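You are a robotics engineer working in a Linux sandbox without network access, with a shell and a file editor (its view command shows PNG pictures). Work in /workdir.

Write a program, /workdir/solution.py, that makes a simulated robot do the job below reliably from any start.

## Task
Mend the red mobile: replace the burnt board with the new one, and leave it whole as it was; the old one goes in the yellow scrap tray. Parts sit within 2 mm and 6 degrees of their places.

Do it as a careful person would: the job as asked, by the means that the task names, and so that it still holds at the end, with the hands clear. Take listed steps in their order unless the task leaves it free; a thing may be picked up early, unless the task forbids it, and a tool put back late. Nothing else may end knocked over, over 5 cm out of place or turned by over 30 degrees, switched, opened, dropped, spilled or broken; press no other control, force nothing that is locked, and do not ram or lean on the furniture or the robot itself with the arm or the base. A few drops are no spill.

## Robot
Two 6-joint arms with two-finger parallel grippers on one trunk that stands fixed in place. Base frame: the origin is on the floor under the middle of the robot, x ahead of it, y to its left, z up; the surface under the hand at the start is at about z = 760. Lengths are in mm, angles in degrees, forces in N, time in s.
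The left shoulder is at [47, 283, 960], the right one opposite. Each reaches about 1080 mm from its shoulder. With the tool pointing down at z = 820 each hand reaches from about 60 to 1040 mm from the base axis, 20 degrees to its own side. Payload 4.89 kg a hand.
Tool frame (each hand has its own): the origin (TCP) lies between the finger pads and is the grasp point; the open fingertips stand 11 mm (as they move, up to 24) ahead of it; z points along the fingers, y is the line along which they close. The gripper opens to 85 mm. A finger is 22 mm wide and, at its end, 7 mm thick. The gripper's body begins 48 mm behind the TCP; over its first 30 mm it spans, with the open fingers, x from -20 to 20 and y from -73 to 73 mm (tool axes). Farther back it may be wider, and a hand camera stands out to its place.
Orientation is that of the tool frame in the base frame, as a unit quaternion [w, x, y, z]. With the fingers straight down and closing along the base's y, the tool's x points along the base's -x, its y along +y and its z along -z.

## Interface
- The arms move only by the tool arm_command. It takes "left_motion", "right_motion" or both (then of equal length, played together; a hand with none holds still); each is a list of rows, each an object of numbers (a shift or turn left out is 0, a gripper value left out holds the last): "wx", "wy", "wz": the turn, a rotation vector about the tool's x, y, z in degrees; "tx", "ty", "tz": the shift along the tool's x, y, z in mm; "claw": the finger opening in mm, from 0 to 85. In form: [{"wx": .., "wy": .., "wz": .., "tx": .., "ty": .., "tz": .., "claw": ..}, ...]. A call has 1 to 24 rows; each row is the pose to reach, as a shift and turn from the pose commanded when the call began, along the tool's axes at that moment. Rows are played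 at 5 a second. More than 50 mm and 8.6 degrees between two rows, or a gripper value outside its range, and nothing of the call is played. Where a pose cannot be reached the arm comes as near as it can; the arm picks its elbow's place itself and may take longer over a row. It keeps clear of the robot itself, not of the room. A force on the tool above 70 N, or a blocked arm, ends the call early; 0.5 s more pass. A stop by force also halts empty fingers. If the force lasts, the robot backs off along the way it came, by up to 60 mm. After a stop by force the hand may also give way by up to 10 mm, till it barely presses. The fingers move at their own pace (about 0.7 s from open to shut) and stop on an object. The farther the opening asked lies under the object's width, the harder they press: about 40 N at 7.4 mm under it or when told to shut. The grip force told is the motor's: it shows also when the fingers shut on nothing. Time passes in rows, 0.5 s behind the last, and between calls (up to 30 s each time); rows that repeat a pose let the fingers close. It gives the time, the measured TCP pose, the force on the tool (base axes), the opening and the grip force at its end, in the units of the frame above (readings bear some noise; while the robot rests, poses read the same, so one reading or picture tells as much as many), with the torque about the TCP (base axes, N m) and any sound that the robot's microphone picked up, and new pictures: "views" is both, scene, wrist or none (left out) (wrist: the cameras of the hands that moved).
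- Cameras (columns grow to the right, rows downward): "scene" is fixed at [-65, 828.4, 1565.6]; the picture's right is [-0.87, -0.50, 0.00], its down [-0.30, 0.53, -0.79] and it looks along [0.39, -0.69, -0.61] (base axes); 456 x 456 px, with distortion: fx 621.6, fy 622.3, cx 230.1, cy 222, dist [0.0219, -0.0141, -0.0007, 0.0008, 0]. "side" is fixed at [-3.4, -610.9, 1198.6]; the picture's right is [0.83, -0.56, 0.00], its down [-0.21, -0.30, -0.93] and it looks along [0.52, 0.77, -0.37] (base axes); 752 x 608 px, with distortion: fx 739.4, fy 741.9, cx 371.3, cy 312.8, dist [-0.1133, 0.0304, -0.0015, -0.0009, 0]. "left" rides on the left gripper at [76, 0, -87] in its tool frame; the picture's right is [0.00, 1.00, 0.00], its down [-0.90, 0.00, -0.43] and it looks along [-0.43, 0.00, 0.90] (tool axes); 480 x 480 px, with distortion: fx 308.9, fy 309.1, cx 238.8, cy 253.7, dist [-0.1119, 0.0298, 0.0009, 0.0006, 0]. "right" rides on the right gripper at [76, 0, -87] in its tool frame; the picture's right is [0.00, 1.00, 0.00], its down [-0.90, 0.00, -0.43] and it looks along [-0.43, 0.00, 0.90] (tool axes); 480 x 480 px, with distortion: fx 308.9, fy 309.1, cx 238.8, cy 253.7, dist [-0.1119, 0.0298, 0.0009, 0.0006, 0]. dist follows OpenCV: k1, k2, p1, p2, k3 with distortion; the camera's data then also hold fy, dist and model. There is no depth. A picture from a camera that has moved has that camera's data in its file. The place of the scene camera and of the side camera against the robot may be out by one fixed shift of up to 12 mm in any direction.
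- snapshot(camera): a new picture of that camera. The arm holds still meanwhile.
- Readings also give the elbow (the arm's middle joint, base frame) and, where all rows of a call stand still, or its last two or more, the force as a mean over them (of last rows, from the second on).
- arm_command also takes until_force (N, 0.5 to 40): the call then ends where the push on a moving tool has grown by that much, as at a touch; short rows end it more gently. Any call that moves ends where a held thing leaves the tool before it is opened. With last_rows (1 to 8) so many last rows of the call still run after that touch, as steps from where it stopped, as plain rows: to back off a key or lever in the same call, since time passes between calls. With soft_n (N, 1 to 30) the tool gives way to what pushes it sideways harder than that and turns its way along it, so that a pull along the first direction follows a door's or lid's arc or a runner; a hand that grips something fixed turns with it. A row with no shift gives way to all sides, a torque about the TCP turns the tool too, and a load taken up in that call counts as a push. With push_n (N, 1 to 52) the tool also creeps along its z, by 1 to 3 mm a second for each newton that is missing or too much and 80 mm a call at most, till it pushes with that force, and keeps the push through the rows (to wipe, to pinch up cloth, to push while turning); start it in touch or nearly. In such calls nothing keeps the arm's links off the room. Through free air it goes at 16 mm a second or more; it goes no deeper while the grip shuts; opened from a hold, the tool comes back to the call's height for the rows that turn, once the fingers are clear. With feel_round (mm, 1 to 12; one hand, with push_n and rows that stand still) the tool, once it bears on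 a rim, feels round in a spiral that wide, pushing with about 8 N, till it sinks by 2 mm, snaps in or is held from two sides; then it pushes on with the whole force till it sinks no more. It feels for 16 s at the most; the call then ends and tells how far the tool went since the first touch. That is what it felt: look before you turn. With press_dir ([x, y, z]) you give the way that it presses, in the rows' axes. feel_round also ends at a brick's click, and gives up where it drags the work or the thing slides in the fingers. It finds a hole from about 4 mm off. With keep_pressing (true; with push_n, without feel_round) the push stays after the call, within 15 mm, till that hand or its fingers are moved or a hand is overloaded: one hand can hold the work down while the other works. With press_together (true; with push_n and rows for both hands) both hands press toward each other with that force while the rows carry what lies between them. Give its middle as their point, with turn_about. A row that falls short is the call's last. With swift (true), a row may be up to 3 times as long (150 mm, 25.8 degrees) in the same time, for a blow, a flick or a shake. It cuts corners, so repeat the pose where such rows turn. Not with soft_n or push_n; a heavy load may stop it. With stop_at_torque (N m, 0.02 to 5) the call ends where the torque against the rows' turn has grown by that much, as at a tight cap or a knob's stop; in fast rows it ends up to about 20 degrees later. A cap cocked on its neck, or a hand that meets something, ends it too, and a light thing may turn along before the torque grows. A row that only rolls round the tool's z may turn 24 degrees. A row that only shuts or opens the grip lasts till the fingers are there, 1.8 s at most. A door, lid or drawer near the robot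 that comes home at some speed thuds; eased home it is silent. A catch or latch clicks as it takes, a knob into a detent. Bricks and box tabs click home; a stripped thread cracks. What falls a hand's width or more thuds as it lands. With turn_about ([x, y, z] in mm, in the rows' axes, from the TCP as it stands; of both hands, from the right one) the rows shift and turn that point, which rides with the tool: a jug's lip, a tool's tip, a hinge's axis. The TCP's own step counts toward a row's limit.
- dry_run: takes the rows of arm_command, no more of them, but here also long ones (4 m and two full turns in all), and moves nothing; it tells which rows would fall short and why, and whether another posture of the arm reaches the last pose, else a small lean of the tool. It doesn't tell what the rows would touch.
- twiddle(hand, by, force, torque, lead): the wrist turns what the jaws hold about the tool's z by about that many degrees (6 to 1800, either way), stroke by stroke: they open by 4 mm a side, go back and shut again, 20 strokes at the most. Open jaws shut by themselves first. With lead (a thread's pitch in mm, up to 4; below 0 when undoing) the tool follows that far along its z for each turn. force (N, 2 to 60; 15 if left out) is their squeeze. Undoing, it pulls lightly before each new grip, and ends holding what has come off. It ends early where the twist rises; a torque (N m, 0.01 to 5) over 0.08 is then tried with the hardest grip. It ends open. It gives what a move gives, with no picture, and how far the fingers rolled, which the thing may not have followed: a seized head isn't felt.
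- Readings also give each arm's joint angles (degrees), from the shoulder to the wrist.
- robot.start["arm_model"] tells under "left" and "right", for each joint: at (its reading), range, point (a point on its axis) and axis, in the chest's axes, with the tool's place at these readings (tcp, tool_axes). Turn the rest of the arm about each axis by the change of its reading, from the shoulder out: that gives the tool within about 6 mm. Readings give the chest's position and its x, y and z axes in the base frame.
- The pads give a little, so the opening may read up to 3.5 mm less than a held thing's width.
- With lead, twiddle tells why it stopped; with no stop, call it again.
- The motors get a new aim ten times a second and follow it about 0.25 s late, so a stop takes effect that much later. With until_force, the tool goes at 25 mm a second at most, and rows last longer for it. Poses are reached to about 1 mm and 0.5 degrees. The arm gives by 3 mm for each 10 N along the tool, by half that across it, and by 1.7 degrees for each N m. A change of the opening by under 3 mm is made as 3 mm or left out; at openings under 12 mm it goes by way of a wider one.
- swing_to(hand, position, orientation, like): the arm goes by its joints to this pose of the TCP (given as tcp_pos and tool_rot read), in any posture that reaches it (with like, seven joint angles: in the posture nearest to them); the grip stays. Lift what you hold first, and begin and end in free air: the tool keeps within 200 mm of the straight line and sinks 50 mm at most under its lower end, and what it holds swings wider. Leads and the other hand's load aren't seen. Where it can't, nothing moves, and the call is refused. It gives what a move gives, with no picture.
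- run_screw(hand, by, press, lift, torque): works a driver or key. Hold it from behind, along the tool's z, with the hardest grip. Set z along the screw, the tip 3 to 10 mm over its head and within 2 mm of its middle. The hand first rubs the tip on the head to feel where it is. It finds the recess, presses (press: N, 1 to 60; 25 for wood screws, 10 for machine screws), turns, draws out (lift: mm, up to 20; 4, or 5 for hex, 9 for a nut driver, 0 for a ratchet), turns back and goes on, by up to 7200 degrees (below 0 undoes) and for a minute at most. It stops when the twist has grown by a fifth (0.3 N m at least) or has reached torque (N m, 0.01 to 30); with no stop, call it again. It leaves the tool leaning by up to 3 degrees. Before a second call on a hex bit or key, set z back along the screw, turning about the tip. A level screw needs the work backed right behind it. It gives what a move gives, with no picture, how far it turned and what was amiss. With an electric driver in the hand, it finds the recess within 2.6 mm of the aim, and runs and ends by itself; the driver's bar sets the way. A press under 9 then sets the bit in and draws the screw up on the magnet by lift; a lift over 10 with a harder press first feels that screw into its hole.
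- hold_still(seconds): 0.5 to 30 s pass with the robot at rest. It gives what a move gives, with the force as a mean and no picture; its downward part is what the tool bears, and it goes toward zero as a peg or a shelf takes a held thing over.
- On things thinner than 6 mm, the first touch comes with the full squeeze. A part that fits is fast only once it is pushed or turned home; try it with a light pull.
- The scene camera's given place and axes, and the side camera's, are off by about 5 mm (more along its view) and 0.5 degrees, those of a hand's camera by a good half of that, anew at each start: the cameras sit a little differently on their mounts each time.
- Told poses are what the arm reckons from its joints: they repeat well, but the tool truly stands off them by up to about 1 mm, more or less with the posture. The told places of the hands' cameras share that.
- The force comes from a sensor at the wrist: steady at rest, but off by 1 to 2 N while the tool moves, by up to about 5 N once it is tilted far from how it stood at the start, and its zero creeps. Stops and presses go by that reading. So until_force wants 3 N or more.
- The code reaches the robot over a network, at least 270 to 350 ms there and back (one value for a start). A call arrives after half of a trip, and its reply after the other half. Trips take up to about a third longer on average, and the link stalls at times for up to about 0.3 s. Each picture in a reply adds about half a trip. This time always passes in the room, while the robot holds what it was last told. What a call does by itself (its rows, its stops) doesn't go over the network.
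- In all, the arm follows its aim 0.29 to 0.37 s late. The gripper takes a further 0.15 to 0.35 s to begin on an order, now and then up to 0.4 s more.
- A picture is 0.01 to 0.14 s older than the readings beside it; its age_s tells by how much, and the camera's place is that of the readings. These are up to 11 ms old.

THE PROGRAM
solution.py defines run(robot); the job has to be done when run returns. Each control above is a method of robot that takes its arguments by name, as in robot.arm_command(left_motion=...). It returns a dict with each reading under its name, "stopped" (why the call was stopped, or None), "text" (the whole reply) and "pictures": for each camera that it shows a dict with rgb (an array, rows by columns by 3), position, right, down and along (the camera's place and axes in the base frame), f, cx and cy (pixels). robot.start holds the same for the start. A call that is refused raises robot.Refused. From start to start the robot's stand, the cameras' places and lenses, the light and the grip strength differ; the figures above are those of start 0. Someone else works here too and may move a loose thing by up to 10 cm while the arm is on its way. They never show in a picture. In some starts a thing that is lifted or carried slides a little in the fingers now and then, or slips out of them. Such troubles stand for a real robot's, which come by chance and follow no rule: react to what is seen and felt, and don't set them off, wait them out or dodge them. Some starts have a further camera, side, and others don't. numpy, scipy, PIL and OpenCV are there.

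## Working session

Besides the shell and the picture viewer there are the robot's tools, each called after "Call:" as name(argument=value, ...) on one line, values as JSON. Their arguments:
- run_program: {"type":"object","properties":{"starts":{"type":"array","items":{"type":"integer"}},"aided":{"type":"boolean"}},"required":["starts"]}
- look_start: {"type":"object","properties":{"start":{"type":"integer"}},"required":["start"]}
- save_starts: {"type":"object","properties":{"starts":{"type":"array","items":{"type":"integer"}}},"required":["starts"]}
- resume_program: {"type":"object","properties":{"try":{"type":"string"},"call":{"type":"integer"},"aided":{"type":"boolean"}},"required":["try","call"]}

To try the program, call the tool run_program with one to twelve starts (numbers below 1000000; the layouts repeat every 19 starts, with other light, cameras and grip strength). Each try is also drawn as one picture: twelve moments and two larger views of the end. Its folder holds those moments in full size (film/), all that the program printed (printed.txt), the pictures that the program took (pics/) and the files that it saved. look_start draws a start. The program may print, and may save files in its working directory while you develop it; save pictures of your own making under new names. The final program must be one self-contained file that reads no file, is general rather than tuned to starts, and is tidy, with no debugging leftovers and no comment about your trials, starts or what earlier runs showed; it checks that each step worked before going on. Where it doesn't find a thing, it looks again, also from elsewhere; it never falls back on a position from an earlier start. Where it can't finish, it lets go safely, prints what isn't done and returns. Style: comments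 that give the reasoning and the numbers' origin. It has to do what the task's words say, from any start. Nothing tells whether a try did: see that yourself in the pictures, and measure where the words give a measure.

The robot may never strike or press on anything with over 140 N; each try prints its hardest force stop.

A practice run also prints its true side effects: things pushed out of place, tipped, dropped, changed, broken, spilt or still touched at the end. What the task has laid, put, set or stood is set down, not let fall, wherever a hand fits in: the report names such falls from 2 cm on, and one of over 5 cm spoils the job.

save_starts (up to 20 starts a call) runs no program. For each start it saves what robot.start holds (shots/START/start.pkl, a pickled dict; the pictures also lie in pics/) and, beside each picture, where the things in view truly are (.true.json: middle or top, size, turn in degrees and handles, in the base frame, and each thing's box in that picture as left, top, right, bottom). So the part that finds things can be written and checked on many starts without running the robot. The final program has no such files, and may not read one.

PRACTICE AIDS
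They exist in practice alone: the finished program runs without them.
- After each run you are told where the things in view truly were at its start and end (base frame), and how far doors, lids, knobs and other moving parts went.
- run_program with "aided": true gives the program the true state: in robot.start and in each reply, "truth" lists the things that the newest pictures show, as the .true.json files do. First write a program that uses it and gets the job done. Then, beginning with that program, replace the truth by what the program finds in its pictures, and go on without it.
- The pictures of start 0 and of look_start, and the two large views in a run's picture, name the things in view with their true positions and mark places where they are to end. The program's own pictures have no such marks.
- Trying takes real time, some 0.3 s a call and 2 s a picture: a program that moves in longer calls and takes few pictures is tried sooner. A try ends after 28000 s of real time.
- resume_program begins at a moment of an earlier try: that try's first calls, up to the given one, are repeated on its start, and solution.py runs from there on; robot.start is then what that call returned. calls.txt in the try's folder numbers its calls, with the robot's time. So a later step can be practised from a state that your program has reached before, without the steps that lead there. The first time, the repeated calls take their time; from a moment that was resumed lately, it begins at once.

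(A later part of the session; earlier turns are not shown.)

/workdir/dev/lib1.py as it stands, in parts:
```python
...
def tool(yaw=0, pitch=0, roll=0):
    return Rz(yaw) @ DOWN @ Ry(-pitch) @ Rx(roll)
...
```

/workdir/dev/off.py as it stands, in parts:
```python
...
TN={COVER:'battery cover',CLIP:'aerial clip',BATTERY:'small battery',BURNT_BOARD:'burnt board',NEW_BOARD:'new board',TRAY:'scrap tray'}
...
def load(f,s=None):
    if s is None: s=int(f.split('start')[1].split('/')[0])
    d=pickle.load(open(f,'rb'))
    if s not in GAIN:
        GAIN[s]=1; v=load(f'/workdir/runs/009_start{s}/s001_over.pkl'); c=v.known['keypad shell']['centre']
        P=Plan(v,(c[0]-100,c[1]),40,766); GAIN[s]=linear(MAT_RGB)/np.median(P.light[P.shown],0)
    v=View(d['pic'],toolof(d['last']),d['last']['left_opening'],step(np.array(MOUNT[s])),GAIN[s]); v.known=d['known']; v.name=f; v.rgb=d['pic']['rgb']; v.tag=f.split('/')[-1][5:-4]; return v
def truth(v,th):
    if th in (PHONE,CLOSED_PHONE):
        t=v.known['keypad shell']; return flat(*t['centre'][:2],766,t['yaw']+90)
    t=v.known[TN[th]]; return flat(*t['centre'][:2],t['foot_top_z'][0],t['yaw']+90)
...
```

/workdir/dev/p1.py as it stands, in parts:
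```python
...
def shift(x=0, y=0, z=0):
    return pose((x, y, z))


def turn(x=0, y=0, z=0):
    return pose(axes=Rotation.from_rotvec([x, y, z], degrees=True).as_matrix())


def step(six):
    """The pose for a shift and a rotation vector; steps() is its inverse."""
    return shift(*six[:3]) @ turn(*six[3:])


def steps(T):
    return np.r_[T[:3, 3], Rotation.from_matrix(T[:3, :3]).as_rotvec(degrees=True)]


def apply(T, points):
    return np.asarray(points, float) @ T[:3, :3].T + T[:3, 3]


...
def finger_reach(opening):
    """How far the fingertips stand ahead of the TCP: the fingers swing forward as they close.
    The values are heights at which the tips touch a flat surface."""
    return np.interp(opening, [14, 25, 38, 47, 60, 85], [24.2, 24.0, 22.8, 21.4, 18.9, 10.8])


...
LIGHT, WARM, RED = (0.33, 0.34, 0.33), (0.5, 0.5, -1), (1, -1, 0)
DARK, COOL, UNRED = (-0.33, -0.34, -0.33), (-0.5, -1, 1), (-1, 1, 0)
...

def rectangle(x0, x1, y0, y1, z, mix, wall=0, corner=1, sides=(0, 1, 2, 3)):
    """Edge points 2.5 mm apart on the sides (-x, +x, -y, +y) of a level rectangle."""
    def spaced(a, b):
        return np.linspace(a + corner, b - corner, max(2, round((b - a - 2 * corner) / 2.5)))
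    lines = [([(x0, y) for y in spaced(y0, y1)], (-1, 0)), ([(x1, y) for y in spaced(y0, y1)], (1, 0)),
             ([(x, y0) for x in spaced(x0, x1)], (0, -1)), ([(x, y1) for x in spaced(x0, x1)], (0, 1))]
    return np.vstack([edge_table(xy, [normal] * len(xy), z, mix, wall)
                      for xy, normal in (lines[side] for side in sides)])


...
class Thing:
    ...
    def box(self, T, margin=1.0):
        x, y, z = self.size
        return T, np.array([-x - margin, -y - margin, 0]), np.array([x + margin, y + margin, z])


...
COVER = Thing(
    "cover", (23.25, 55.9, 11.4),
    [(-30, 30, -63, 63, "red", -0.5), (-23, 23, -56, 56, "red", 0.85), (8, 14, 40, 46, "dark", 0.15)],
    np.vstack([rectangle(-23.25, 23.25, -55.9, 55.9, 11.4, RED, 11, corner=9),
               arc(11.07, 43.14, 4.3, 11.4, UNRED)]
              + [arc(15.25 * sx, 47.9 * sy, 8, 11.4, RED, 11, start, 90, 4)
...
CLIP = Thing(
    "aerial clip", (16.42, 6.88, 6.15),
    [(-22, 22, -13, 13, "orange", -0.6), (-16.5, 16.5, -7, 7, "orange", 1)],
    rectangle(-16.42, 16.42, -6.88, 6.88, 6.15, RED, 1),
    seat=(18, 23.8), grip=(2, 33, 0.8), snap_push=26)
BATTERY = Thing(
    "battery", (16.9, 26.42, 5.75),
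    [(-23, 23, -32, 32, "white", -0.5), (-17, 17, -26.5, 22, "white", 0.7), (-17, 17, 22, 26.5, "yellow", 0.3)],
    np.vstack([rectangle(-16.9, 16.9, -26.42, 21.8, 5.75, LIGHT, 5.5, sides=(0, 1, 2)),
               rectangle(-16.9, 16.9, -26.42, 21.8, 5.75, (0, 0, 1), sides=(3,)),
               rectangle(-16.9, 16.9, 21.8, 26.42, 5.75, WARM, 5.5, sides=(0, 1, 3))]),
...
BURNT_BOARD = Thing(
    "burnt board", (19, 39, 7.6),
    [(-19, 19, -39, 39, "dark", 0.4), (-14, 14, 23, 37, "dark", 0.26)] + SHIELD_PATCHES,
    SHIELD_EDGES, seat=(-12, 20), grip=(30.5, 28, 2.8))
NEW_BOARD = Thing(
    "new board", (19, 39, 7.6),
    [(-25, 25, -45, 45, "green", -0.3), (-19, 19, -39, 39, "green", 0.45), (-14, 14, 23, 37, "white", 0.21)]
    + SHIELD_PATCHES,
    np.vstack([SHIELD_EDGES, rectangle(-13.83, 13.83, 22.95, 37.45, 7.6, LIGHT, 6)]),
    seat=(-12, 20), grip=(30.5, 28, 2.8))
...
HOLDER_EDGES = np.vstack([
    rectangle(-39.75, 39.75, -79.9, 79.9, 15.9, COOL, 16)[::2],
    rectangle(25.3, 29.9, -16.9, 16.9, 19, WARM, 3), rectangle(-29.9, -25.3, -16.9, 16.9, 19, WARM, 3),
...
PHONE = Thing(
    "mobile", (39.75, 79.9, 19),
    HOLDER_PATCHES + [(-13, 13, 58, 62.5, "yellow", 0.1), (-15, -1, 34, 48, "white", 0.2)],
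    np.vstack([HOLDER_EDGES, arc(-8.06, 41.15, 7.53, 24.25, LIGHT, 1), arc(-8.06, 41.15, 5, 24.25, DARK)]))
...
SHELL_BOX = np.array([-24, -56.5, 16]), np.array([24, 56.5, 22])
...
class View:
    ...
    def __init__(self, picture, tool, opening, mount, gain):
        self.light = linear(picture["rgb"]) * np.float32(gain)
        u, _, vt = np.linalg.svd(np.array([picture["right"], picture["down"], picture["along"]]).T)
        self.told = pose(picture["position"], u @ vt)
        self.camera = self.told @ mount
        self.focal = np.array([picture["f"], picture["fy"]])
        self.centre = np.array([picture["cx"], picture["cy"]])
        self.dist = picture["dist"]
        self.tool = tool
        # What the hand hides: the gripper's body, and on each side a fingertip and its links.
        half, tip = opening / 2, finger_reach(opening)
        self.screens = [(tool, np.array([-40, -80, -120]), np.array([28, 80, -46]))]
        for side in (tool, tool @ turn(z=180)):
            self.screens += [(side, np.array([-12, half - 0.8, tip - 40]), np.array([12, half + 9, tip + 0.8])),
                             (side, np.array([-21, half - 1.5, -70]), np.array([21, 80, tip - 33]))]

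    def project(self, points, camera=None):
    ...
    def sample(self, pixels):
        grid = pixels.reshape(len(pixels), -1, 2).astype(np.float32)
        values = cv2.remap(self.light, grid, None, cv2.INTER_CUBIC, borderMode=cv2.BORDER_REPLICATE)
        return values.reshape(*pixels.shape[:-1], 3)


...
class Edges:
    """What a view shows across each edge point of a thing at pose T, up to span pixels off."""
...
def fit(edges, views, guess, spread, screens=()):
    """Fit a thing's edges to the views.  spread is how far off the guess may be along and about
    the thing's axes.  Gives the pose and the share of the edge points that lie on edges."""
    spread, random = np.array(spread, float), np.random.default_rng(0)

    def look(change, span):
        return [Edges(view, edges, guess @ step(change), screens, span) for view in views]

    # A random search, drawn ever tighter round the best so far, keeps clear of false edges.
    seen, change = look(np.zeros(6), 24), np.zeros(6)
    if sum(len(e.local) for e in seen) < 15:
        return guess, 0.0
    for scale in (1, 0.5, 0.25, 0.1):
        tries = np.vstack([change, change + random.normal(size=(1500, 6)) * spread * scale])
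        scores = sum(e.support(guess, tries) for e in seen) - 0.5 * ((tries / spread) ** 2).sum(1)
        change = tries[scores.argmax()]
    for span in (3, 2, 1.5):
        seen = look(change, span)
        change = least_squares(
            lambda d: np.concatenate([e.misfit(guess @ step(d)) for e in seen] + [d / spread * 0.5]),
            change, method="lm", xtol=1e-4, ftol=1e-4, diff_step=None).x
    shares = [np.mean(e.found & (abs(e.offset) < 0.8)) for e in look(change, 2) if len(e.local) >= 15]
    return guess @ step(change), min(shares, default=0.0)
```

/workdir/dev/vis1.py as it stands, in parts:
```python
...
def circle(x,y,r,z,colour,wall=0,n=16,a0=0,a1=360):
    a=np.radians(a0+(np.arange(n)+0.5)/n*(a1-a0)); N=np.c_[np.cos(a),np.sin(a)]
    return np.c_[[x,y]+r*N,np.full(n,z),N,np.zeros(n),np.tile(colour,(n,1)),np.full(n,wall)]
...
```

```bash
cd /workdir/dev; cat > t3.py <<'E'
from off import *
SP={'batver':(COVER,0,47,3.0),'aerlip':(CLIP,2,33,1.5),'smaery':(BATTERY,0,34,2),'burard':(BURNT_BOARD,30.5,28,3.3),'neward':(NEW_BOARD,30.5,28,3.3)}
HAND=turn(z=-90)@turn(y=180)
for s in (2,3,6,12):
    for f in sorted(glob.glob(f'/workdir/runs/009_start{s}/s*.pkl')):
        tag=f.split('/')[-1][5:-4]
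        if tag.split('_')[0] not in ('held','hover'): continue
        v=load(f); th,off,w,tip=SP[tag.split('_')[1]]
        G=shift(0,off,tip+finger_reach(w))@HAND
        T0=v.tool@inv(G)
        F,q=fit(th.edges,[v],T0,(0.7,2,1.5,4,3,2))
        t=v.known[TN[th]]
        out='%2d %-18s q %.2f %s | truth xy %s foot %.1f yaw %.0f tilt %d'%(s,f.split('/')[-1][:-4],q,steps(inv(T0)@F),np.array(t['centre'][:2])-T0[:2,3],t['foot_top_z'][0]-T0[2,3],t['yaw']+90,t['tilt'])
        H=truth(v,PHONE)
        if norm(H[:2,3]-T0[:2,3])<30:
            F2,q2=fit(PHONE.edges,[v],H,(2,2,.2,.1,.1,1.5),[th.box(F),(H,*SHELL_BOX)])
            out+='  H q %.2f %s'%(q2,steps(inv(H)@F2)[[0,1,5]])
        print(out)
E
python3 t3.py
```

```text
 2 s011_held_batver   q 0.88 [ 0.15  0.02  1.17 -0.66 -1.1   0.26] | truth xy [ 0.2  -0.03] foot 0.5 yaw 0 tilt 0  H q 1.00 [-0.4   0.44 -0.02]
 2 s013_hover_batver  q 0.95 [ 0.56  0.26  0.8  -0.53 -2.15  0.27] | truth xy [ 0.1  -0.43] foot 0.6 yaw 0 tilt 0
 2 s022_held_aerlip   q 0.00 [-0. -0.  0.  0.  0. -0.] | truth xy [ 0.59 -0.  ] foot -1.1 yaw 0 tilt 0  H q 0.91 [-0.17 -0.07 -0.05]
 2 s024_hover_aerlip  q 0.00 [-0.  0.  0.  0.  0. -0.] | truth xy [0.29 0.7 ] foot -0.3 yaw 0 tilt 0
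 2 s028_held_smaery   q 1.00 [ 0.2  -0.44  0.39 -0.01 -0.02 -0.17] | truth xy [ 0.9 -0.7] foot 0.4 yaw 0 tilt 0  H q 1.00 [-0.34  0.16 -0.03]
 2 s030_hover_smaery  q 1.00 [ 0.13 -0.45 -0.21 -0.06  0.09 -0.16] | truth xy [ 0.8 -0.5] foot -0.4 yaw 0 tilt 0
 2 s038_held_burard   q 1.00 [ 0.22 -0.33  0.02 -0.18  0.11 -0.06] | truth xy [ 0.24 -0.34] foot -0.0 yaw 0 tilt 0  H q 0.92 [-0.19 -0.15 -0.05]
 2 s040_hover_burard  q 1.00 [ 0.13 -0.1   0.03 -0.14  0.07 -0.04] | truth xy [ 0.14 -0.34] foot 0.4 yaw 0 tilt 0
 2 s054_held_neward   q 1.00 [ 0.15  0.05  0.51  0.59 -0.13  0.04] | truth xy [ 0.25 -0.14] foot 0.1 yaw 0 tilt 0
 2 s056_hover_neward  q 1.00 [ 0.04  0.88 -0.69  3.49  0.68  0.04] | truth xy [ 1.05 -0.04] foot -3.5 yaw 0 tilt 3  H q 0.93 [-0.47 -0.27 -0.13]
 2 s065_held_smaery   q 0.98 [ 0.13 -0.08 -0.13  0.06  0.34  0.01] | truth xy [ 0.03 -0.4 ] foot -0.0 yaw 0 tilt 0
 2 s067_hover_smaery  q 1.00 [ 0.11 -0.31  0.04  0.12  0.18  0.01] | truth xy [ 0.63 -0.6 ] foot -0.7 yaw 0 tilt 0  H q 0.98 [-0.23  0.12 -0.02]
 2 s076_held_aerlip   q 0.00 [ 0.  0.  0. -0. -0.  0.] | truth xy [ 0.46 -0.16] foot -0.3 yaw 0 tilt 0
 2 s078_hover_aerlip  q 0.00 [ 0.  0.  0. -0. -0.  0.] | truth xy [ 0.9 -0.5] foot -0.4 yaw 0 tilt 0  H q 0.92 [-0.17  0.08  0.03]
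 2 s088_held_batver   q 0.85 [ 0.23 -0.49  0.38 -0.93 -2.32 -0.24] | truth xy [ 0.3 -0.6] foot -0.2 yaw 0 tilt 0
 2 s090_hover_batver  q 0.98 [ 0.64 -0.38  0.24 -0.38 -2.13 -0.08] | truth xy [ 0.7  -0.47] foot -0.2 yaw 0 tilt 0  H q 0.99 [-0.16 -0.04 -0.08]
 3 s011_held_batver   q 0.87 [ 0.61 -0.03  0.92 -0.66 -1.43 -0.08] | truth xy [0.27 0.  ] foot 0.3 yaw 0 tilt 0  H q 0.97 [-0.17  0.11 -0.03]
 3 s013_hover_batver  q 0.96 [ 0.47 -0.67  0.52 -0.83  0.66  0.03] | truth xy [ 0.57 -0.3 ] foot 0.2 yaw 0 tilt 0
 3 s022_held_aerlip   q 0.00 [ 0.  0.  0. -0. -0.  0.] | truth xy [-0.2 -0.1] foot -0.1 yaw 0 tilt 1  H q 0.88 [ 0.04 -0.11  0.  ]
 3 s024_hover_aerlip  q 0.00 [ 0.  0.  0. -0. -0.  0.] | truth xy [ 0.3 -0.4] foot -0.2 yaw 0 tilt 1
 3 s028_held_smaery   q 1.00 [ 0.15 -0.7  -0.14 -0.07  0.06 -0.06] | truth xy [ 0.7 -0.8] foot 0.1 yaw 0 tilt 0  H q 0.99 [-0.19 -0.02 -0.01]
 3 s030_hover_smaery  q 1.00 [ 0.64 -0.57 -0.28 -0.23  0.15 -0.12] | truth xy [ 0.5 -0.5] foot -0.7 yaw 0 tilt 0
 3 s038_held_burard   q 1.00 [ 0.37  0.12  0.36 -0.16 -0.24 -0.19] | truth xy [-0.17 -0.16] foot -0.2 yaw 0 tilt 0  H q 0.96 [ 0.01 -0.29 -0.09]
 3 s040_hover_burard  q 1.00 [ 0.11  0.24  0.05 -0.17 -0.2  -0.23] | truth xy [ 0.4  -0.36] foot -0.0 yaw 0 tilt 0
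 3 s054_held_neward   q 0.88 [-0.39 -0.87  1.12 -0.72  0.52 -1.55] | truth xy [-0.25 -0.64] foot 0.4 yaw -2 tilt 1
 3 s056_hover_neward  q 1.00 [ 0.17  1.04 -1.14  3.78  0.43 -0.35] | truth xy [ 0.45 -0.44] foot -4.8 yaw 0 tilt 3  H q 0.86 [-0.03  0.07 -0.02]
 3 s065_held_smaery   q 0.97 [ 0.39 -0.1  -0.41  0.12 -0.02 -0.23] | truth xy [ 0.3  -0.63] foot -1.0 yaw 0 tilt 0
 3 s067_hover_smaery  q 1.00 [ 0.29 -0.29 -0.57  0.2   0.14 -0.19] | truth xy [ 0.06 -0.39] foot -0.4 yaw 0 tilt 0  H q 0.99 [ 0.07  0.07 -0.04]
 3 s076_held_aerlip   q 0.00 [ 0.  0. -0. -0.  0.  0.] | truth xy [-0.06 -0.46] foot 1.6 yaw 0 tilt 5
 3 s078_hover_aerlip  q 0.00 [ 0.  0.  0. -0.  0.  0.] | truth xy [ 0.54 -0.76] foot 1.0 yaw 0 tilt 5  H q 0.94 [-0.12 -0.31 -0.11]
 3 s088_held_batver   q 0.94 [ 0.35 -0.88  0.76 -1.21  0.65 -0.02] | truth xy [ 0.27 -0.87] foot -0.5 yaw 0 tilt 0
 3 s090_hover_batver  q 0.86 [ 0.64 -0.09 -2.67 -0.12 -1.25  0.08] | truth xy [ 0.13 -0.37] foot -3.6 yaw 0 tilt 0  H q 0.93 [ 0.29  0.07 -0.02]
 6 s011_held_batver   q 0.94 [-0.29  0.03  0.71 -0.58  0.41 -0.07] | truth xy [ 0.  -0.1] foot -0.1 yaw 0 tilt 0  H q 0.96 [-0.14  0.31 -0.04]
 6 s013_hover_batver  q 0.95 [-0.4  -0.18  0.26 -0.79  1.02 -0.04] | truth xy [-0.1  0.1] foot 0.0 yaw 0 tilt 0
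 6 s022_held_aerlip   q 0.00 [-0.  0.  0.  0. -0. -0.] | truth xy [-0.51  0.17] foot -0.8 yaw 0 tilt 0  H q 0.90 [-0.29 -0.04 -0.16]
 6 s024_hover_aerlip  q 0.00 [ 0.  0.  0.  0. -0. -0.] | truth xy [0.19 0.67] foot -0.3 yaw 0 tilt 0
 6 s028_held_smaery   q 1.00 [-0.17  0.55  0.72 -0.08 -0.27 -0.09] | truth xy [0.2  0.27] foot 0.3 yaw 0 tilt 0  H q 0.99 [0.02 0.36 0.01]
 6 s030_hover_smaery  q 1.00 [-0.38  0.71  0.43 -0.09 -0.27 -0.12] | truth xy [-0.1   0.07] foot -0.1 yaw 0 tilt 0
 6 s038_held_burard   q 1.00 [-0.11  0.3   0.88 -0.09 -0.31  0.05] | truth xy [-0.2  -0.08] foot 0.0 yaw 0 tilt 0  H q 0.99 [ 0.11  0.13 -0.06]
 6 s040_hover_burard  q 0.29 [ 0.53 -1.14  0.55 -0.84  1.38 -0.22] | truth xy [  2.6  112.62] foot -3.2 yaw 0 tilt 12
 6 s054_held_neward   q 0.52 [ 0.66  0.22  1.24  0.37  0.87 -0.44] | truth xy [-1.11 -0.21] foot -31.5 yaw 1 tilt 0
 6 s056_hover_neward  q 0.20 [ 0.   -0.04  0.58 -6.77  0.29  0.04] | truth xy [  8.19 186.89] foot -18.3 yaw 1 tilt 0  H q 0.85 [-0.22 -0.1  -0.03]
 6 s065_held_smaery   q 0.93 [-0.15 -0.11  0.49 -0.89  0.28 -0.23] | truth xy [-0.51 -0.38] foot 0.3 yaw 0 tilt 0
 6 s067_hover_smaery  q 1.00 [-0.17  0.24  0.63 -0.54 -0.25 -0.13] | truth xy [-0.31 -0.18] foot 0.4 yaw 0 tilt 0  H q 0.89 [-0.13  0.33 -0.03]
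 6 s076_held_aerlip   q 0.00 [-0. -0.  0. -0. -0.  0.] | truth xy [ 0.46 -1.57] foot 1.4 yaw 0 tilt 5
 6 s078_hover_aerlip  q 0.00 [ 0.  0.  0. -0. -0.  0.] | truth xy [ 0.46 -0.77] foot 1.0 yaw 0 tilt 5  H q 0.95 [-0.14 -0.1  -0.07]
 6 s088_held_batver   q 0.89 [-0.47 -0.51  1.72 -0.72  1.13 -0.23] | truth xy [ 0.33 -0.3 ] foot -0.4 yaw 0 tilt 0
 6 s090_hover_batver  q 0.82 [-0.2   0.07  0.86 -0.17 -1.55 -0.24] | truth xy [-0.67 -0.2 ] foot -0.4 yaw 0 tilt 0  H q 1.00 [ 0.02  0.27 -0.01]
12 s011_held_batver   q 0.97 [ 0.16  0.49  1.01 -0.18 -1.26  0.  ] | truth xy [-0.47  0.44] foot 0.1 yaw 0 tilt 0  H q 0.96 [ 0.45  0.24 -0.01]
12 s013_hover_batver  q 0.94 [ 0.38  0.13  0.97 -0.26 -1.26  0.04] | truth xy [0.03 0.54] foot -0.3 yaw 0 tilt 0
12 s022_held_aerlip   q 0.00 [ 0.  0. -0. -0. -0. -0.] | truth xy [-0.43  0.1 ] foot -0.9 yaw 0 tilt 0  H q 0.93 [ 0.34 -0.39 -0.1 ]
12 s024_hover_aerlip  q 0.00 [ 0.  0.  0. -0. -0. -0.] | truth xy [-0.53  0.1 ] foot -1.4 yaw 0 tilt 0
12 s028_held_smaery   q 1.00 [-0.33  0.49 -0.04 -0.24 -0.29  0.01] | truth xy [-0.53  0.3 ] foot 0.1 yaw 0 tilt 0  H q 0.98 [ 0.4   0.08 -0.02]
12 s030_hover_smaery  q 1.00 [-0.05  0.25  0.1  -0.21 -0.13 -0.09] | truth xy [-0.43  0.9 ] foot -0.0 yaw 0 tilt 0
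12 s038_held_burard   q 1.00 [-0.03  0.55  0.7   0.06 -0.19 -0.05] | truth xy [-0.17  0.2 ] foot 0.0 yaw 0 tilt 0  H q 0.89 [ 0.18 -0.05 -0.16]
12 s040_hover_burard  q 1.00 [-0.09  0.51  0.52  0.05 -0.18  0.04] | truth xy [-0.17  0.7 ] foot -0.3 yaw 0 tilt 0
12 s054_held_neward   q 0.95 [-0.02  0.5   1.62  0.28 -0.95 -0.09] | truth xy [-0.6  -0.16] foot 0.6 yaw 0 tilt 0
12 s056_hover_neward  q 0.92 [ 0.13  0.3   1.12  0.18 -0.67 -0.14] | truth xy [-0.6  -0.46] foot 0.1 yaw 0 tilt 0  H q 0.83 [ 0.53 -0.33 -0.08]
12 s065_held_smaery   q 0.97 [ 0.29 -0.02  0.36 -0.3  -0.27 -0.15] | truth xy [-0.54 -0.34] foot 0.2 yaw 1 tilt 0
12 s067_hover_smaery  q 1.00 [ 0.38  0.14  0.19 -0.25 -0.3  -0.2 ] | truth xy [-0.09  0.44] foot 0.3 yaw 0 tilt 0  H q 0.95 [ 0.52  0.22 -0.03]
12 s076_held_aerlip   q 0.00 [-0. -0.  0.  0.  0.  0.] | truth xy [-0.39  0.07] foot 1.1 yaw 0 tilt 3
12 s078_hover_aerlip  q 0.00 [-0.  0.  0.  0.  0.  0.] | truth xy [-0.89 -0.13] foot 1.0 yaw 0 tilt 3  H q 0.90 [ 0.34 -0.27 -0.13]
12 s088_held_batver   q 0.95 [ 0.38 -0.75  2.06 -0.58 -0.09 -0.16] | truth xy [-0.6  -0.43] foot 0.6 yaw 0 tilt 0
12 s090_hover_batver  q 0.98 [ 0.23 -0.08  1.11 -0.09 -1.62 -0.1 ] | truth xy [-0.4   0.17] foot 0.5 yaw 0 tilt 0  H q 0.99 [ 0.49  0.36 -0.06]
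```

```bash
cd /workdir/dev; python3 - <<'E'
s=open('p1.py').read()
s=s.replace('''def rectangle(x0, x1, y0, y1, z, mix, wall=0, corner=1, sides=(0, 1, 2, 3)):
    """Edge points 2.5 mm apart on the sides (-x, +x, -y, +y) of a level rectangle."""
    def spaced(a, b):
        return np.linspace(a + corner, b - corner, max(2, round((b - a - 2 * corner) / 2.5)))''','''def rectangle(x0, x1, y0, y1, z, mix, wall=0, corner=1, gap=2.5, sides=(0, 1, 2, 3)):
    """Edge points on the sides (-x, +x, -y, +y) of a level rectangle."""
    def spaced(a, b):
        return np.linspace(a + corner, b - corner, max(2, round((b - a - 2 * corner) / gap)))''')
s=s.replace("rectangle(-16.42, 16.42, -6.88, 6.88, 6.15, RED, 1),","rectangle(-16.42, 16.42, -6.88, 6.88, 6.15, RED, gap=1.5),")
s=s.replace("rectangle(-39.75, 39.75, -79.9, 79.9, 15.9, COOL, 16)[::2]","rectangle(-39.75, 39.75, -79.9, 79.9, 15.9, COOL, 16, gap=5)")
s=s.replace("np.array([-12, half - 0.8, tip - 40])","np.array([-12, half + 0.6, tip - 40])").replace("np.array([-21, half - 1.5, -70])","np.array([-21, half - 1, -70])")
s=s.replace(", diff_step=None","")
open('p1.py','w').write(s)
E
python3 t3.py | grep -E "aerlip|batver"
cat > t4.py <<'E'
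from off import *
for s in (2,3,6,12):
    V={}
    for f in sorted(glob.glob(f'/workdir/runs/009_start{s}/s*.pkl')): V.setdefault(f.split('/')[-1][5:-4],[]).append(f)
    for tag,ths in (('closed',[COVER]),('open',[CLIP,BATTERY]),('newb',[NEW_BOARD]),('batt',[BATTERY]),('clip',[CLIP]),('cover',[COVER])):
        for pair in ((0,3),(0,4)):
            vs=[load(V[tag][i]) for i in pair]
            for th in ths:
                T=truth(vs[1],th)
                F,q=fit(th.edges,vs,T@step(np.array([2,-2,2,3,-2,2.])),(3,3,3,5,5,3))
                print('%2d %-7s %s %-12s q %.2f'%(s,tag,pair,th.name,q),steps(inv(T)@F))
E
python3 t4.py
```

```text
 2 s011_held_batver   q 0.76 [ 0.1  -0.07  0.97 -0.54 -0.56  0.27] | truth xy [ 0.2  -0.03] foot 0.5 yaw 0 tilt 0  H q 0.99 [-0.49  0.43 -0.08]
 2 s013_hover_batver  q 0.83 [ 0.6   0.3   0.54 -0.28 -2.24  0.3 ] | truth xy [ 0.1  -0.43] foot 0.6 yaw 0 tilt 0
 2 s022_held_aerlip   q 0.71 [ 0.44 -1.21 -1.93 -4.86  0.87 -0.76] | truth xy [ 0.59 -0.  ] foot -1.1 yaw 0 tilt 0  H q 0.91 [-0.18 -0.09 -0.04]
 2 s024_hover_aerlip  q 0.88 [ 0.15 -0.78 -1.99 -2.58  0.02 -0.23] | truth xy [0.29 0.7 ] foot -0.3 yaw 0 tilt 0
 2 s076_held_aerlip   q 0.83 [ 0.34 -1.83 -1.41 -9.62 -0.51  0.69] | truth xy [ 0.46 -0.16] foot -0.3 yaw 0 tilt 0
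 2 s078_hover_aerlip  q 0.76 [  0.43  -1.77  -1.12 -10.98   0.21  -0.27] | truth xy [ 0.9 -0.5] foot -0.4 yaw 0 tilt 0  H q 0.90 [-0.21  0.06 -0.  ]
 2 s088_held_batver   q 0.72 [ 0.26 -0.55  0.16 -0.84 -2.22 -0.22] | truth xy [ 0.3 -0.6] foot -0.2 yaw 0 tilt 0
 2 s090_hover_batver  q 0.87 [ 0.66 -0.39  0.04 -0.3  -2.15 -0.08] | truth xy [ 0.7  -0.47] foot -0.2 yaw 0 tilt 0  H q 1.00 [-0.14 -0.01 -0.05]
 3 s011_held_batver   q 0.73 [ 0.61 -0.03  0.74 -0.5  -1.35 -0.08] | truth xy [0.27 0.  ] foot 0.3 yaw 0 tilt 0  H q 0.98 [-0.16  0.12 -0.01]
 3 s013_hover_batver  q 0.86 [ 0.51 -0.65  0.31 -0.67  0.57  0.06] | truth xy [ 0.57 -0.3 ] foot 0.2 yaw 0 tilt 0
 3 s022_held_aerlip   q 0.76 [  0.29  -1.46  -0.58 -12.39  -0.33  -0.47] | truth xy [-0.2 -0.1] foot -0.1 yaw 0 tilt 1  H q 0.90 [ 0.03 -0.13 -0.01]
 3 s024_hover_aerlip  q 0.88 [ 0.61 -1.4  -1.34 -6.18 -2.3   0.46] | truth xy [ 0.3 -0.4] foot -0.2 yaw 0 tilt 1
 3 s076_held_aerlip   q 0.67 [-0.51 -1.04 -0.23  1.48  3.9   0.87] | truth xy [-0.06 -0.46] foot 1.6 yaw 0 tilt 5
 3 s078_hover_aerlip  q 0.69 [-0.25 -1.41 -0.66  7.1   4.14  0.34] | truth xy [ 0.54 -0.76] foot 1.0 yaw 0 tilt 5  H q 0.96 [-0.1  -0.3  -0.09]
 3 s088_held_batver   q 0.75 [ 0.52 -0.62 -0.05 -0.16  0.42  0.23] | truth xy [ 0.27 -0.87] foot -0.5 yaw 0 tilt 0
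 3 s090_hover_batver  q 0.79 [ 0.67 -0.1  -2.78 -0.08 -1.42  0.08] | truth xy [ 0.13 -0.37] foot -3.6 yaw 0 tilt 0  H q 0.97 [ 0.29  0.04 -0.02]
 6 s011_held_batver   q 0.80 [-0.28  0.03  0.59 -0.5   0.4  -0.07] | truth xy [ 0.  -0.1] foot -0.1 yaw 0 tilt 0  H q 0.98 [-0.12  0.34 -0.02]
 6 s013_hover_batver  q 0.85 [-0.38 -0.21  0.06 -0.74  0.9  -0.06] | truth xy [-0.1  0.1] foot 0.0 yaw 0 tilt 0
 6 s022_held_aerlip   q 0.81 [-0.34 -0.67 -0.68 -7.07  0.62  1.03] | truth xy [-0.51  0.17] foot -0.8 yaw 0 tilt 0  H q 0.88 [-0.28 -0.06 -0.15]
 6 s024_hover_aerlip  q 0.86 [-0.17 -0.59 -0.89 -6.76 -1.18  0.4 ] | truth xy [0.19 0.67] foot -0.3 yaw 0 tilt 0
 6 s076_held_aerlip   q 0.69 [-0.92 -1.57  0.28  1.72  3.39  1.76] | truth xy [ 0.46 -1.57] foot 1.4 yaw 0 tilt 5
 6 s078_hover_aerlip  q 0.72 [-0.5  -4.17  0.13 -7.37  2.06  2.14] | truth xy [ 0.46 -0.77] foot 1.0 yaw 0 tilt 5  H q 0.92 [-0.11 -0.13 -0.05]
 6 s088_held_batver   q 0.69 [-0.38 -0.95  1.18 -1.67  0.84 -0.34] | truth xy [ 0.33 -0.3 ] foot -0.4 yaw 0 tilt 0
 6 s090_hover_batver  q 0.78 [-0.16  0.05  0.74 -0.13 -1.67 -0.23] | truth xy [-0.67 -0.2 ] foot -0.4 yaw 0 tilt 0  H q 0.99 [ 0.03  0.27 -0.  ]
12 s011_held_batver   q 0.82 [ 0.18  0.5   0.89 -0.07 -1.33  0.01] | truth xy [-0.47  0.44] foot 0.1 yaw 0 tilt 0  H q 0.94 [ 0.45  0.25 -0.02]
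12 s013_hover_batver  q 0.80 [ 0.38  0.13  0.88 -0.21 -1.28  0.04] | truth xy [0.03 0.54] foot -0.3 yaw 0 tilt 0
12 s022_held_aerlip   q 0.59 [  0.19  -0.67  -0.01 -10.69  -1.08   0.97] | truth xy [-0.43  0.1 ] foot -0.9 yaw 0 tilt 0  H q 0.96 [ 0.37 -0.37 -0.09]
12 s024_hover_aerlip  q 0.91 [-0.15 -1.05 -1.74 -3.66 -1.42  0.69] | truth xy [-0.53  0.1 ] foot -1.4 yaw 0 tilt 0
12 s076_held_aerlip   q 0.60 [-0.52  0.37  0.16  1.67  1.79  0.8 ] | truth xy [-0.39  0.07] foot 1.1 yaw 0 tilt 3
12 s078_hover_aerlip  q 0.53 [-0.14 -1.32  1.89 -8.72  1.21  1.37] | truth xy [-0.89 -0.13] foot 1.0 yaw 0 tilt 3  H q 0.89 [ 0.32 -0.25 -0.18]
12 s088_held_batver   q 0.79 [ 0.39 -0.79  1.96 -0.65 -0.19 -0.17] | truth xy [-0.6  -0.43] foot 0.6 yaw 0 tilt 0
12 s090_hover_batver  q 0.87 [ 0.24 -0.08  0.95  0.02 -1.69 -0.09] | truth xy [-0.4   0.17] foot 0.5 yaw 0 tilt 0  H q 0.96 [0.53 0.37 0.  ]
 2 closed  (0, 3) cover        q 0.96 [-0.26  0.28  0.65  0.39  0.94  0.15]
 2 closed  (0, 4) cover        q 0.73 [-0.21  0.51  0.57  0.05  0.04  0.1 ]
 2 open    (0, 3) aerial clip  q 1.00 [-0.52  0.77  0.85  0.96  0.93 -0.06]
 2 open    (0, 3) battery      q 1.00 [-0.42  0.57  0.53  0.58 -0.25  0.14]
 2 open    (0, 4) aerial clip  q 1.00 [-0.61  0.96  1.38  1.12  0.68  0.15]
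 2 open    (0, 4) battery      q 0.99 [-0.51  1.08  1.24  1.21  0.65  0.3 ]
 2 newb    (0, 3) new board    q 1.00 [-0.38  0.55  0.63  0.44  0.73  0.12]
 2 newb    (0, 4) new board    q 1.00 [-0.36  0.6   0.68  0.43  0.03  0.14]
 2 batt    (0, 3) battery      q 1.00 [-0.57  0.29  0.22  0.45  0.02  0.08]
 2 batt    (0, 4) battery      q 1.00 [-0.63  0.59  0.8   0.77  0.75  0.15]
 2 clip    (0, 3) aerial clip  q 1.00 [-0.45  1.01  2.02  1.65  1.96 -0.72]
 2 clip    (0, 4) aerial clip  q 0.97 [-0.42  0.68  1.57  0.92  0.34 -0.05]
 2 cover   (0, 3) cover        q 0.95 [-0.64  0.52  0.25  0.34  1.04  0.12]
 2 cover   (0, 4) cover        q 0.95 [-0.65  0.58  0.16  0.31  0.45  0.15]
 3 closed  (0, 3) cover        q 0.93 [-0.05  0.06  0.08  0.13  0.15  0.02]
 3 closed  (0, 4) cover        q 0.88 [ 0.   -0.01 -0.03  0.06 -0.34  0.02]
 3 open    (0, 3) aerial clip  q 1.00 [ 0.15  0.02 -0.5  -0.7  -0.5   0.24]
 3 open    (0, 3) battery      q 1.00 [ 0.1  -0.16 -0.47 -0.16 -0.06  0.01]
 3 open    (0, 4) aerial clip  q 1.00 [ 0.21  0.04 -0.5  -0.32  0.13  0.11]
 3 open    (0, 4) battery      q 1.00 [ 0.11 -0.11 -0.3  -0.27  0.28 -0.03]
 3 newb    (0, 3) new board    q 1.00 [-0.1  -0.07  0.17  0.09  0.64  0.02]
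 3 newb    (0, 4) new board    q 1.00 [-0.02 -0.13  0.21  0.12  0.36  0.06]
 3 batt    (0, 3) battery      q 1.00 [-0.22 -0.23 -0.33  0.08  0.18 -0.05]
 3 batt    (0, 4) battery      q 1.00 [-0.16 -0.17  0.06  0.1   0.44 -0.01]
 3 clip    (0, 3) aerial clip  q 1.00 [-0.06  0.08  0.32  0.58  0.45 -0.12]
 3 clip    (0, 4) aerial clip  q 1.00 [ 0.02 -0.02  0.19  0.37  0.32 -0.03]
 3 cover   (0, 3) cover        q 0.98 [-0.26 -0.09  0.1   0.18  1.01  0.16]
 3 cover   (0, 4) cover        q 0.91 [-0.25  0.13  0.1   0.1   0.58  0.16]
 6 closed  (0, 3) cover        q 0.95 [-0.23  0.53  0.72  0.32  0.4   0.09]
 6 closed  (0, 4) cover        q 0.80 [-0.16  0.65  0.84  0.2  -0.34  0.06]
 6 open    (0, 3) aerial clip  q 0.86 [-0.17  2.03  4.09  5.48 -3.5   1.08]
 6 open    (0, 3) battery      q 0.68 [-0.04  0.4   0.19 -0.25  1.68 -0.09]
 6 open    (0, 4) aerial clip  q 0.91 [-0.05  0.77  1.33  2.19 -0.06  0.03]
 6 open    (0, 4) battery      q 0.99 [-0.05  0.63  0.97  0.81  0.42  0.19]
 6 newb    (0, 3) new board    q 1.00 [-0.2   0.44  0.36  0.03  0.63  0.07]
 6 newb    (0, 4) new board    q 1.00 [-0.22  0.34  0.36  0.1   0.64  0.14]
 6 batt    (0, 3) battery      q 1.00 [-0.21  0.5   0.2   0.09  0.19  0.09]
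 6 batt    (0, 4) battery      q 0.80 [-0.27  1.09  0.68 -0.12  0.67  0.08]
 6 clip    (0, 3) aerial clip  q 1.00 [-0.5  -0.3   0.43 -0.13  0.21 -0.12]
 6 clip    (0, 4) aerial clip  q 1.00 [-0.73  0.19  1.14  0.75  0.04 -0.09]
 6 cover   (0, 3) cover        q 0.91 [-0.32  0.33  0.62  0.13 -0.01  0.07]
 6 cover   (0, 4) cover        q 0.78 [-0.26  0.38  0.88  0.25 -0.31  0.07]
12 closed  (0, 3) cover        q 0.73 [ 0.47 -0.74 -0.1  -0.17 -0.27 -0.02]
12 closed  (0, 4) cover        q 0.72 [ 0.53  0.04  0.02 -0.22 -0.4  -0.  ]
12 open    (0, 3) aerial clip  q 0.86 [ 0.81 -0.86 -1.48 -2.75 -1.95  0.41]
12 open    (0, 3) battery      q 1.00 [ 0.44 -0.68 -0.4  -0.57  0.17 -0.02]
12 open    (0, 4) aerial clip  q 0.86 [ 0.86 -0.66 -1.53 -1.17 -0.41  0.24]
12 open    (0, 4) battery      q 0.81 [ 0.54 -1.11 -0.63 -2.1   0.05 -0.27]
12 newb    (0, 3) new board    q 0.59 [ 0.13 -0.61  0.03 -0.11  0.02 -0.07]
12 newb    (0, 4) new board    q 0.59 [ 0.17 -0.96  0.32 -0.28 -0.79 -0.12]
12 batt    (0, 3) battery      q 0.03 [ 0.24 -0.26  0.34 -0.21  0.71 -0.26]
12 batt    (0, 4) battery      q 0.08 [-1.74 -3.22  5.35 -4.46 -2.46 -1.78]
12 clip    (0, 3) aerial clip  q 0.64 [ 0.26 -0.31 -0.43  2.05 -0.96  0.54]
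12 clip    (0, 4) aerial clip  q 0.72 [ 0.9  -0.77 -1.35 -1.45 -0.78  0.27]
12 cover   (0, 3) cover        q 0.92 [ 0.29 -0.76 -0.38 -0.68 -0.35 -0.06]
12 cover   (0, 4) cover        q 0.87 [ 0.31 -1.05 -0.45 -0.25 -0.34 -0.09]
```

```bash
cd /workdir/dev; cat > t5.py <<'E'
from off import *
HAND=turn(z=-90)@turn(y=180)
def overlay(v,edges,T,crop,sc,screens=()):
    im=cv2.resize(v.rgb[crop[1]:crop[3],crop[0]:crop[2],::-1],None,fx=sc,fy=sc,interpolation=cv2.INTER_CUBIC)
    e=Edges(v,edges,T,screens,2)
    for p,n,o,f in zip(e.pixels,e.across,e.offset,e.found):
        c=lambda p: tuple(int(a) for a in (p-crop[:2]+0.5)*sc)
        cv2.circle(im,c(p),1,(255,255,0),-1)
        if f: cv2.circle(im,c(p+n*o),1,(255,0,255),-1)
    return im
if __name__=='__main__':
  ims=[]
  for s in (2,3,6,12):
    row=[]
    for tag in ('s021','s022','s075','s078'):
        v=load(glob.glob(f'/workdir/runs/009_start{s}/{tag}*.pkl')[0])
        T=v.tool@inv(shift(0,2,1.5+finger_reach(33))@HAND)
        row.append(overlay(v,CLIP.edges,T,(185,280,305,355),4))
    ims.append(np.hstack(row))
  cv2.imwrite('/workdir/z.png',np.vstack(ims))
E
python3 t5.py
```

```text
(no output)
```

View /workdir/z.png

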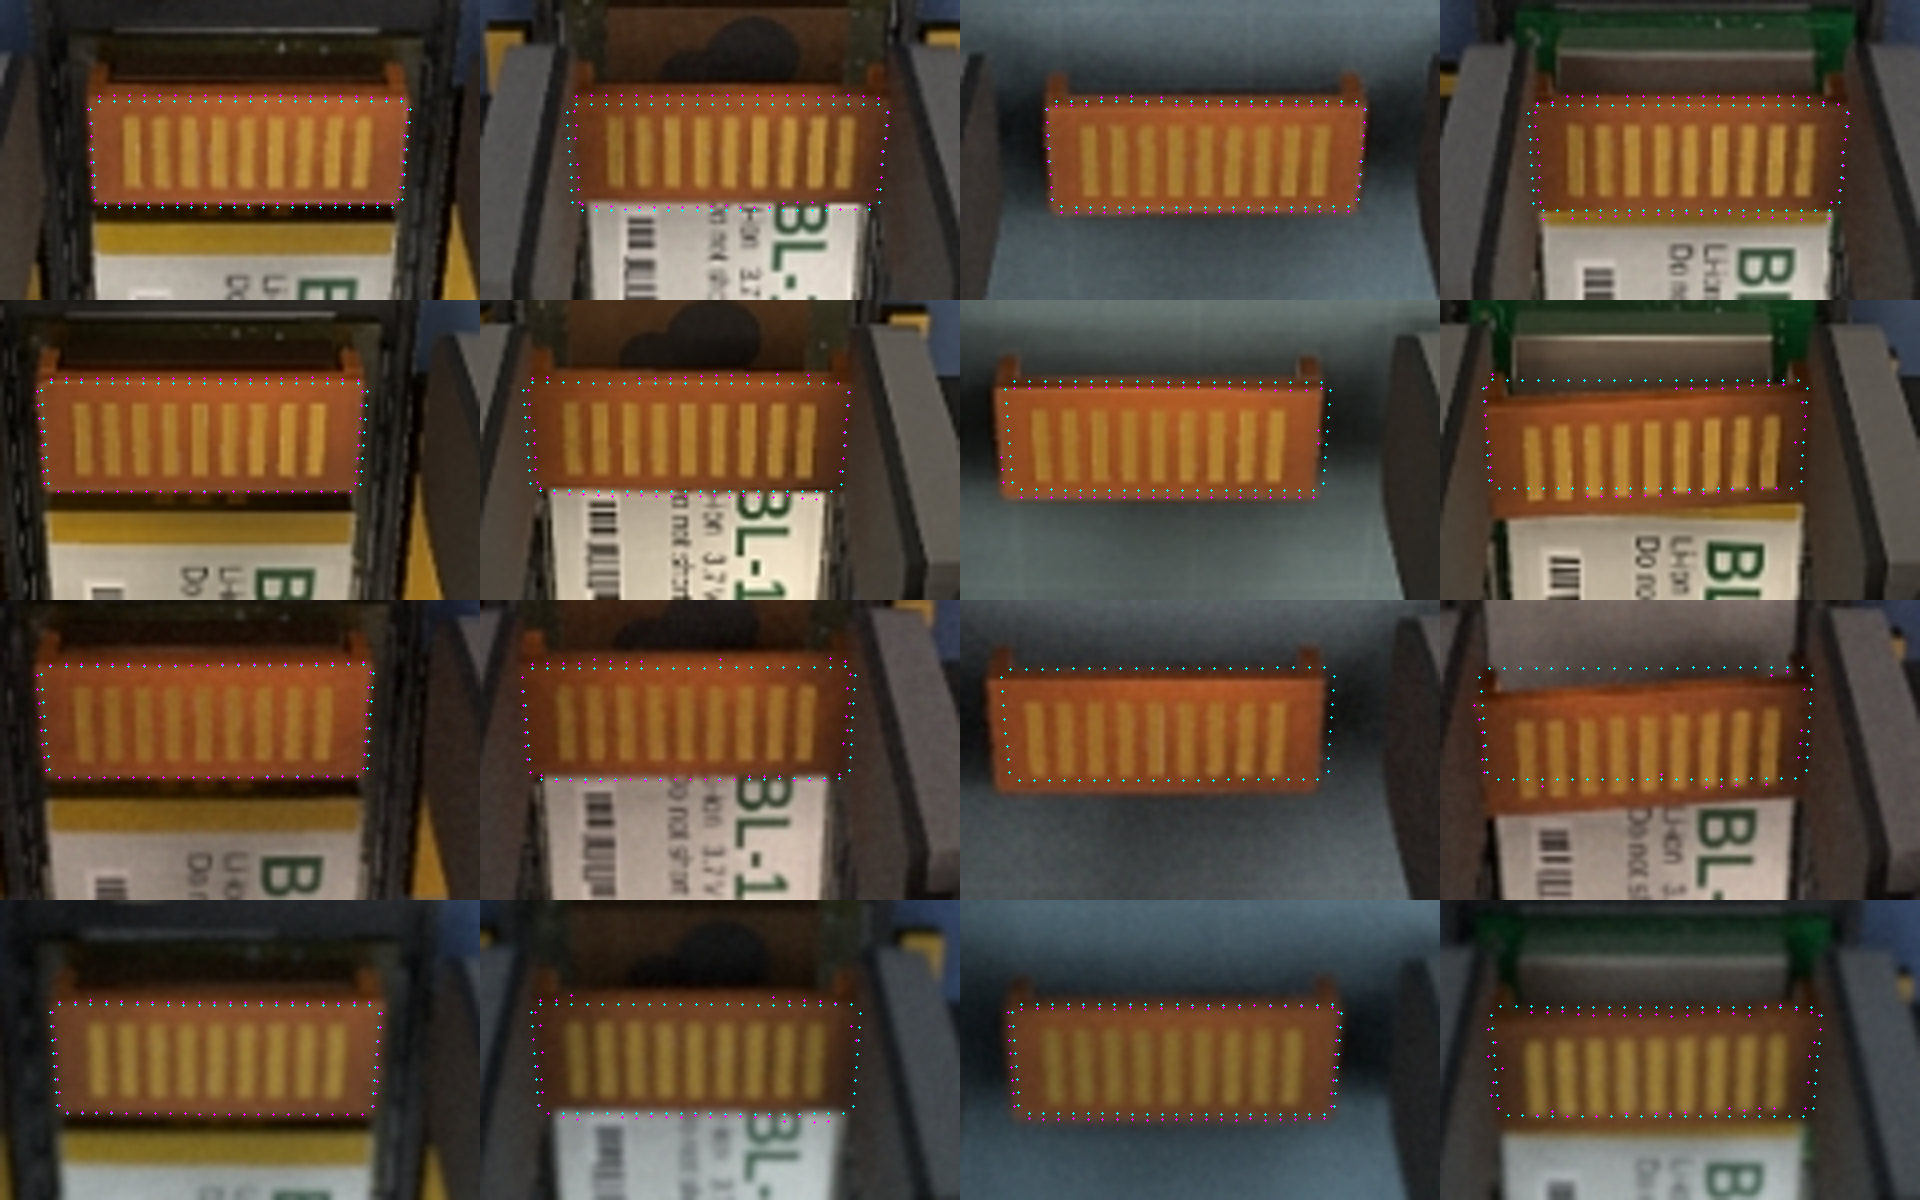

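```bash
cd /workdir/dev; cat > t6.py <<'E'
from off import *
for s in (2,3,6,12):
    for tag in ('s020','s021','s075'):
        v=load(glob.glob(f'/workdir/runs/009_start{s}/{tag}*.pkl')[0])
        T,q=fit(CLIP.edges,[v],truth(v,CLIP)@shift(z=-0.2 if tag<'s07' else 0),(1,1,.05,.05,.05,2))
        xs=np.arange(-16,16,0.05); ys=np.arange(-7,7,0.05); X,Y=np.meshgrid(xs,ys)
        im=v.sample(v.project(apply(T,np.stack([X,Y,X*0+6.15],-1))))[...,1]
        px=im[abs(ys)<3].mean(0); g=np.gradient(cv2.GaussianBlur(px[None],(0,0),2)[0])
        from scipy.signal import find_peaks
        up=xs[find_peaks(g,height=g.max()*.4,distance=30)[0]]; dn=xs[find_peaks(-g,height=g.max()*.4,distance=30)[0]]
        py=im[:,abs(xs)<12].mean(1); gy=np.gradient(cv2.GaussianBlur(py[None],(0,0),2)[0]); m=abs(ys)<5.8
        print(s,tag,len(up),len(dn),'pitch %.3f'%np.polyfit(np.arange(len(up)),up,1)[0],'mid %.2f width %.2f'%((up.mean()+dn.mean())/2,dn.mean()-up.mean()),'y %.2f %.2f'%(ys[m][gy[m].argmax()],ys[m][gy[m].argmin()]))
E
python3 t6.py
```

```text
2 s020 8 9 pitch 3.271 mid 0.56 width 0.38 y -4.75 4.45
2 s021 9 9 pitch 3.025 mid -0.07 width 1.52 y -4.70 4.30
2 s075 9 9 pitch 3.027 mid -0.04 width 1.52 y -4.80 4.40
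3 s020 9 9 pitch 3.014 mid 0.02 width 1.50 y -4.75 4.30
3 s021 8 7 pitch 3.271 mid 0.73 width 0.81 y -4.75 4.30
3 s075 9 9 pitch 3.018 mid -0.03 width 1.51 y -4.80 4.25
6 s020 9 9 pitch 3.043 mid -0.02 width 1.53 y -4.90 4.45
6 s021 9 9 pitch 3.042 mid -0.01 width 1.52 y -4.90 4.30
6 s075 9 9 pitch 3.032 mid -0.01 width 1.52 y -4.75 4.15
12 s020 9 9 pitch 3.024 mid -0.02 width 1.53 y -4.50 4.40
12 s021 9 9 pitch 3.044 mid 0.01 width 1.54 y -4.95 4.20
12 s075 9 9 pitch 3.032 mid -0.04 width 1.48 y -4.80 4.35
```

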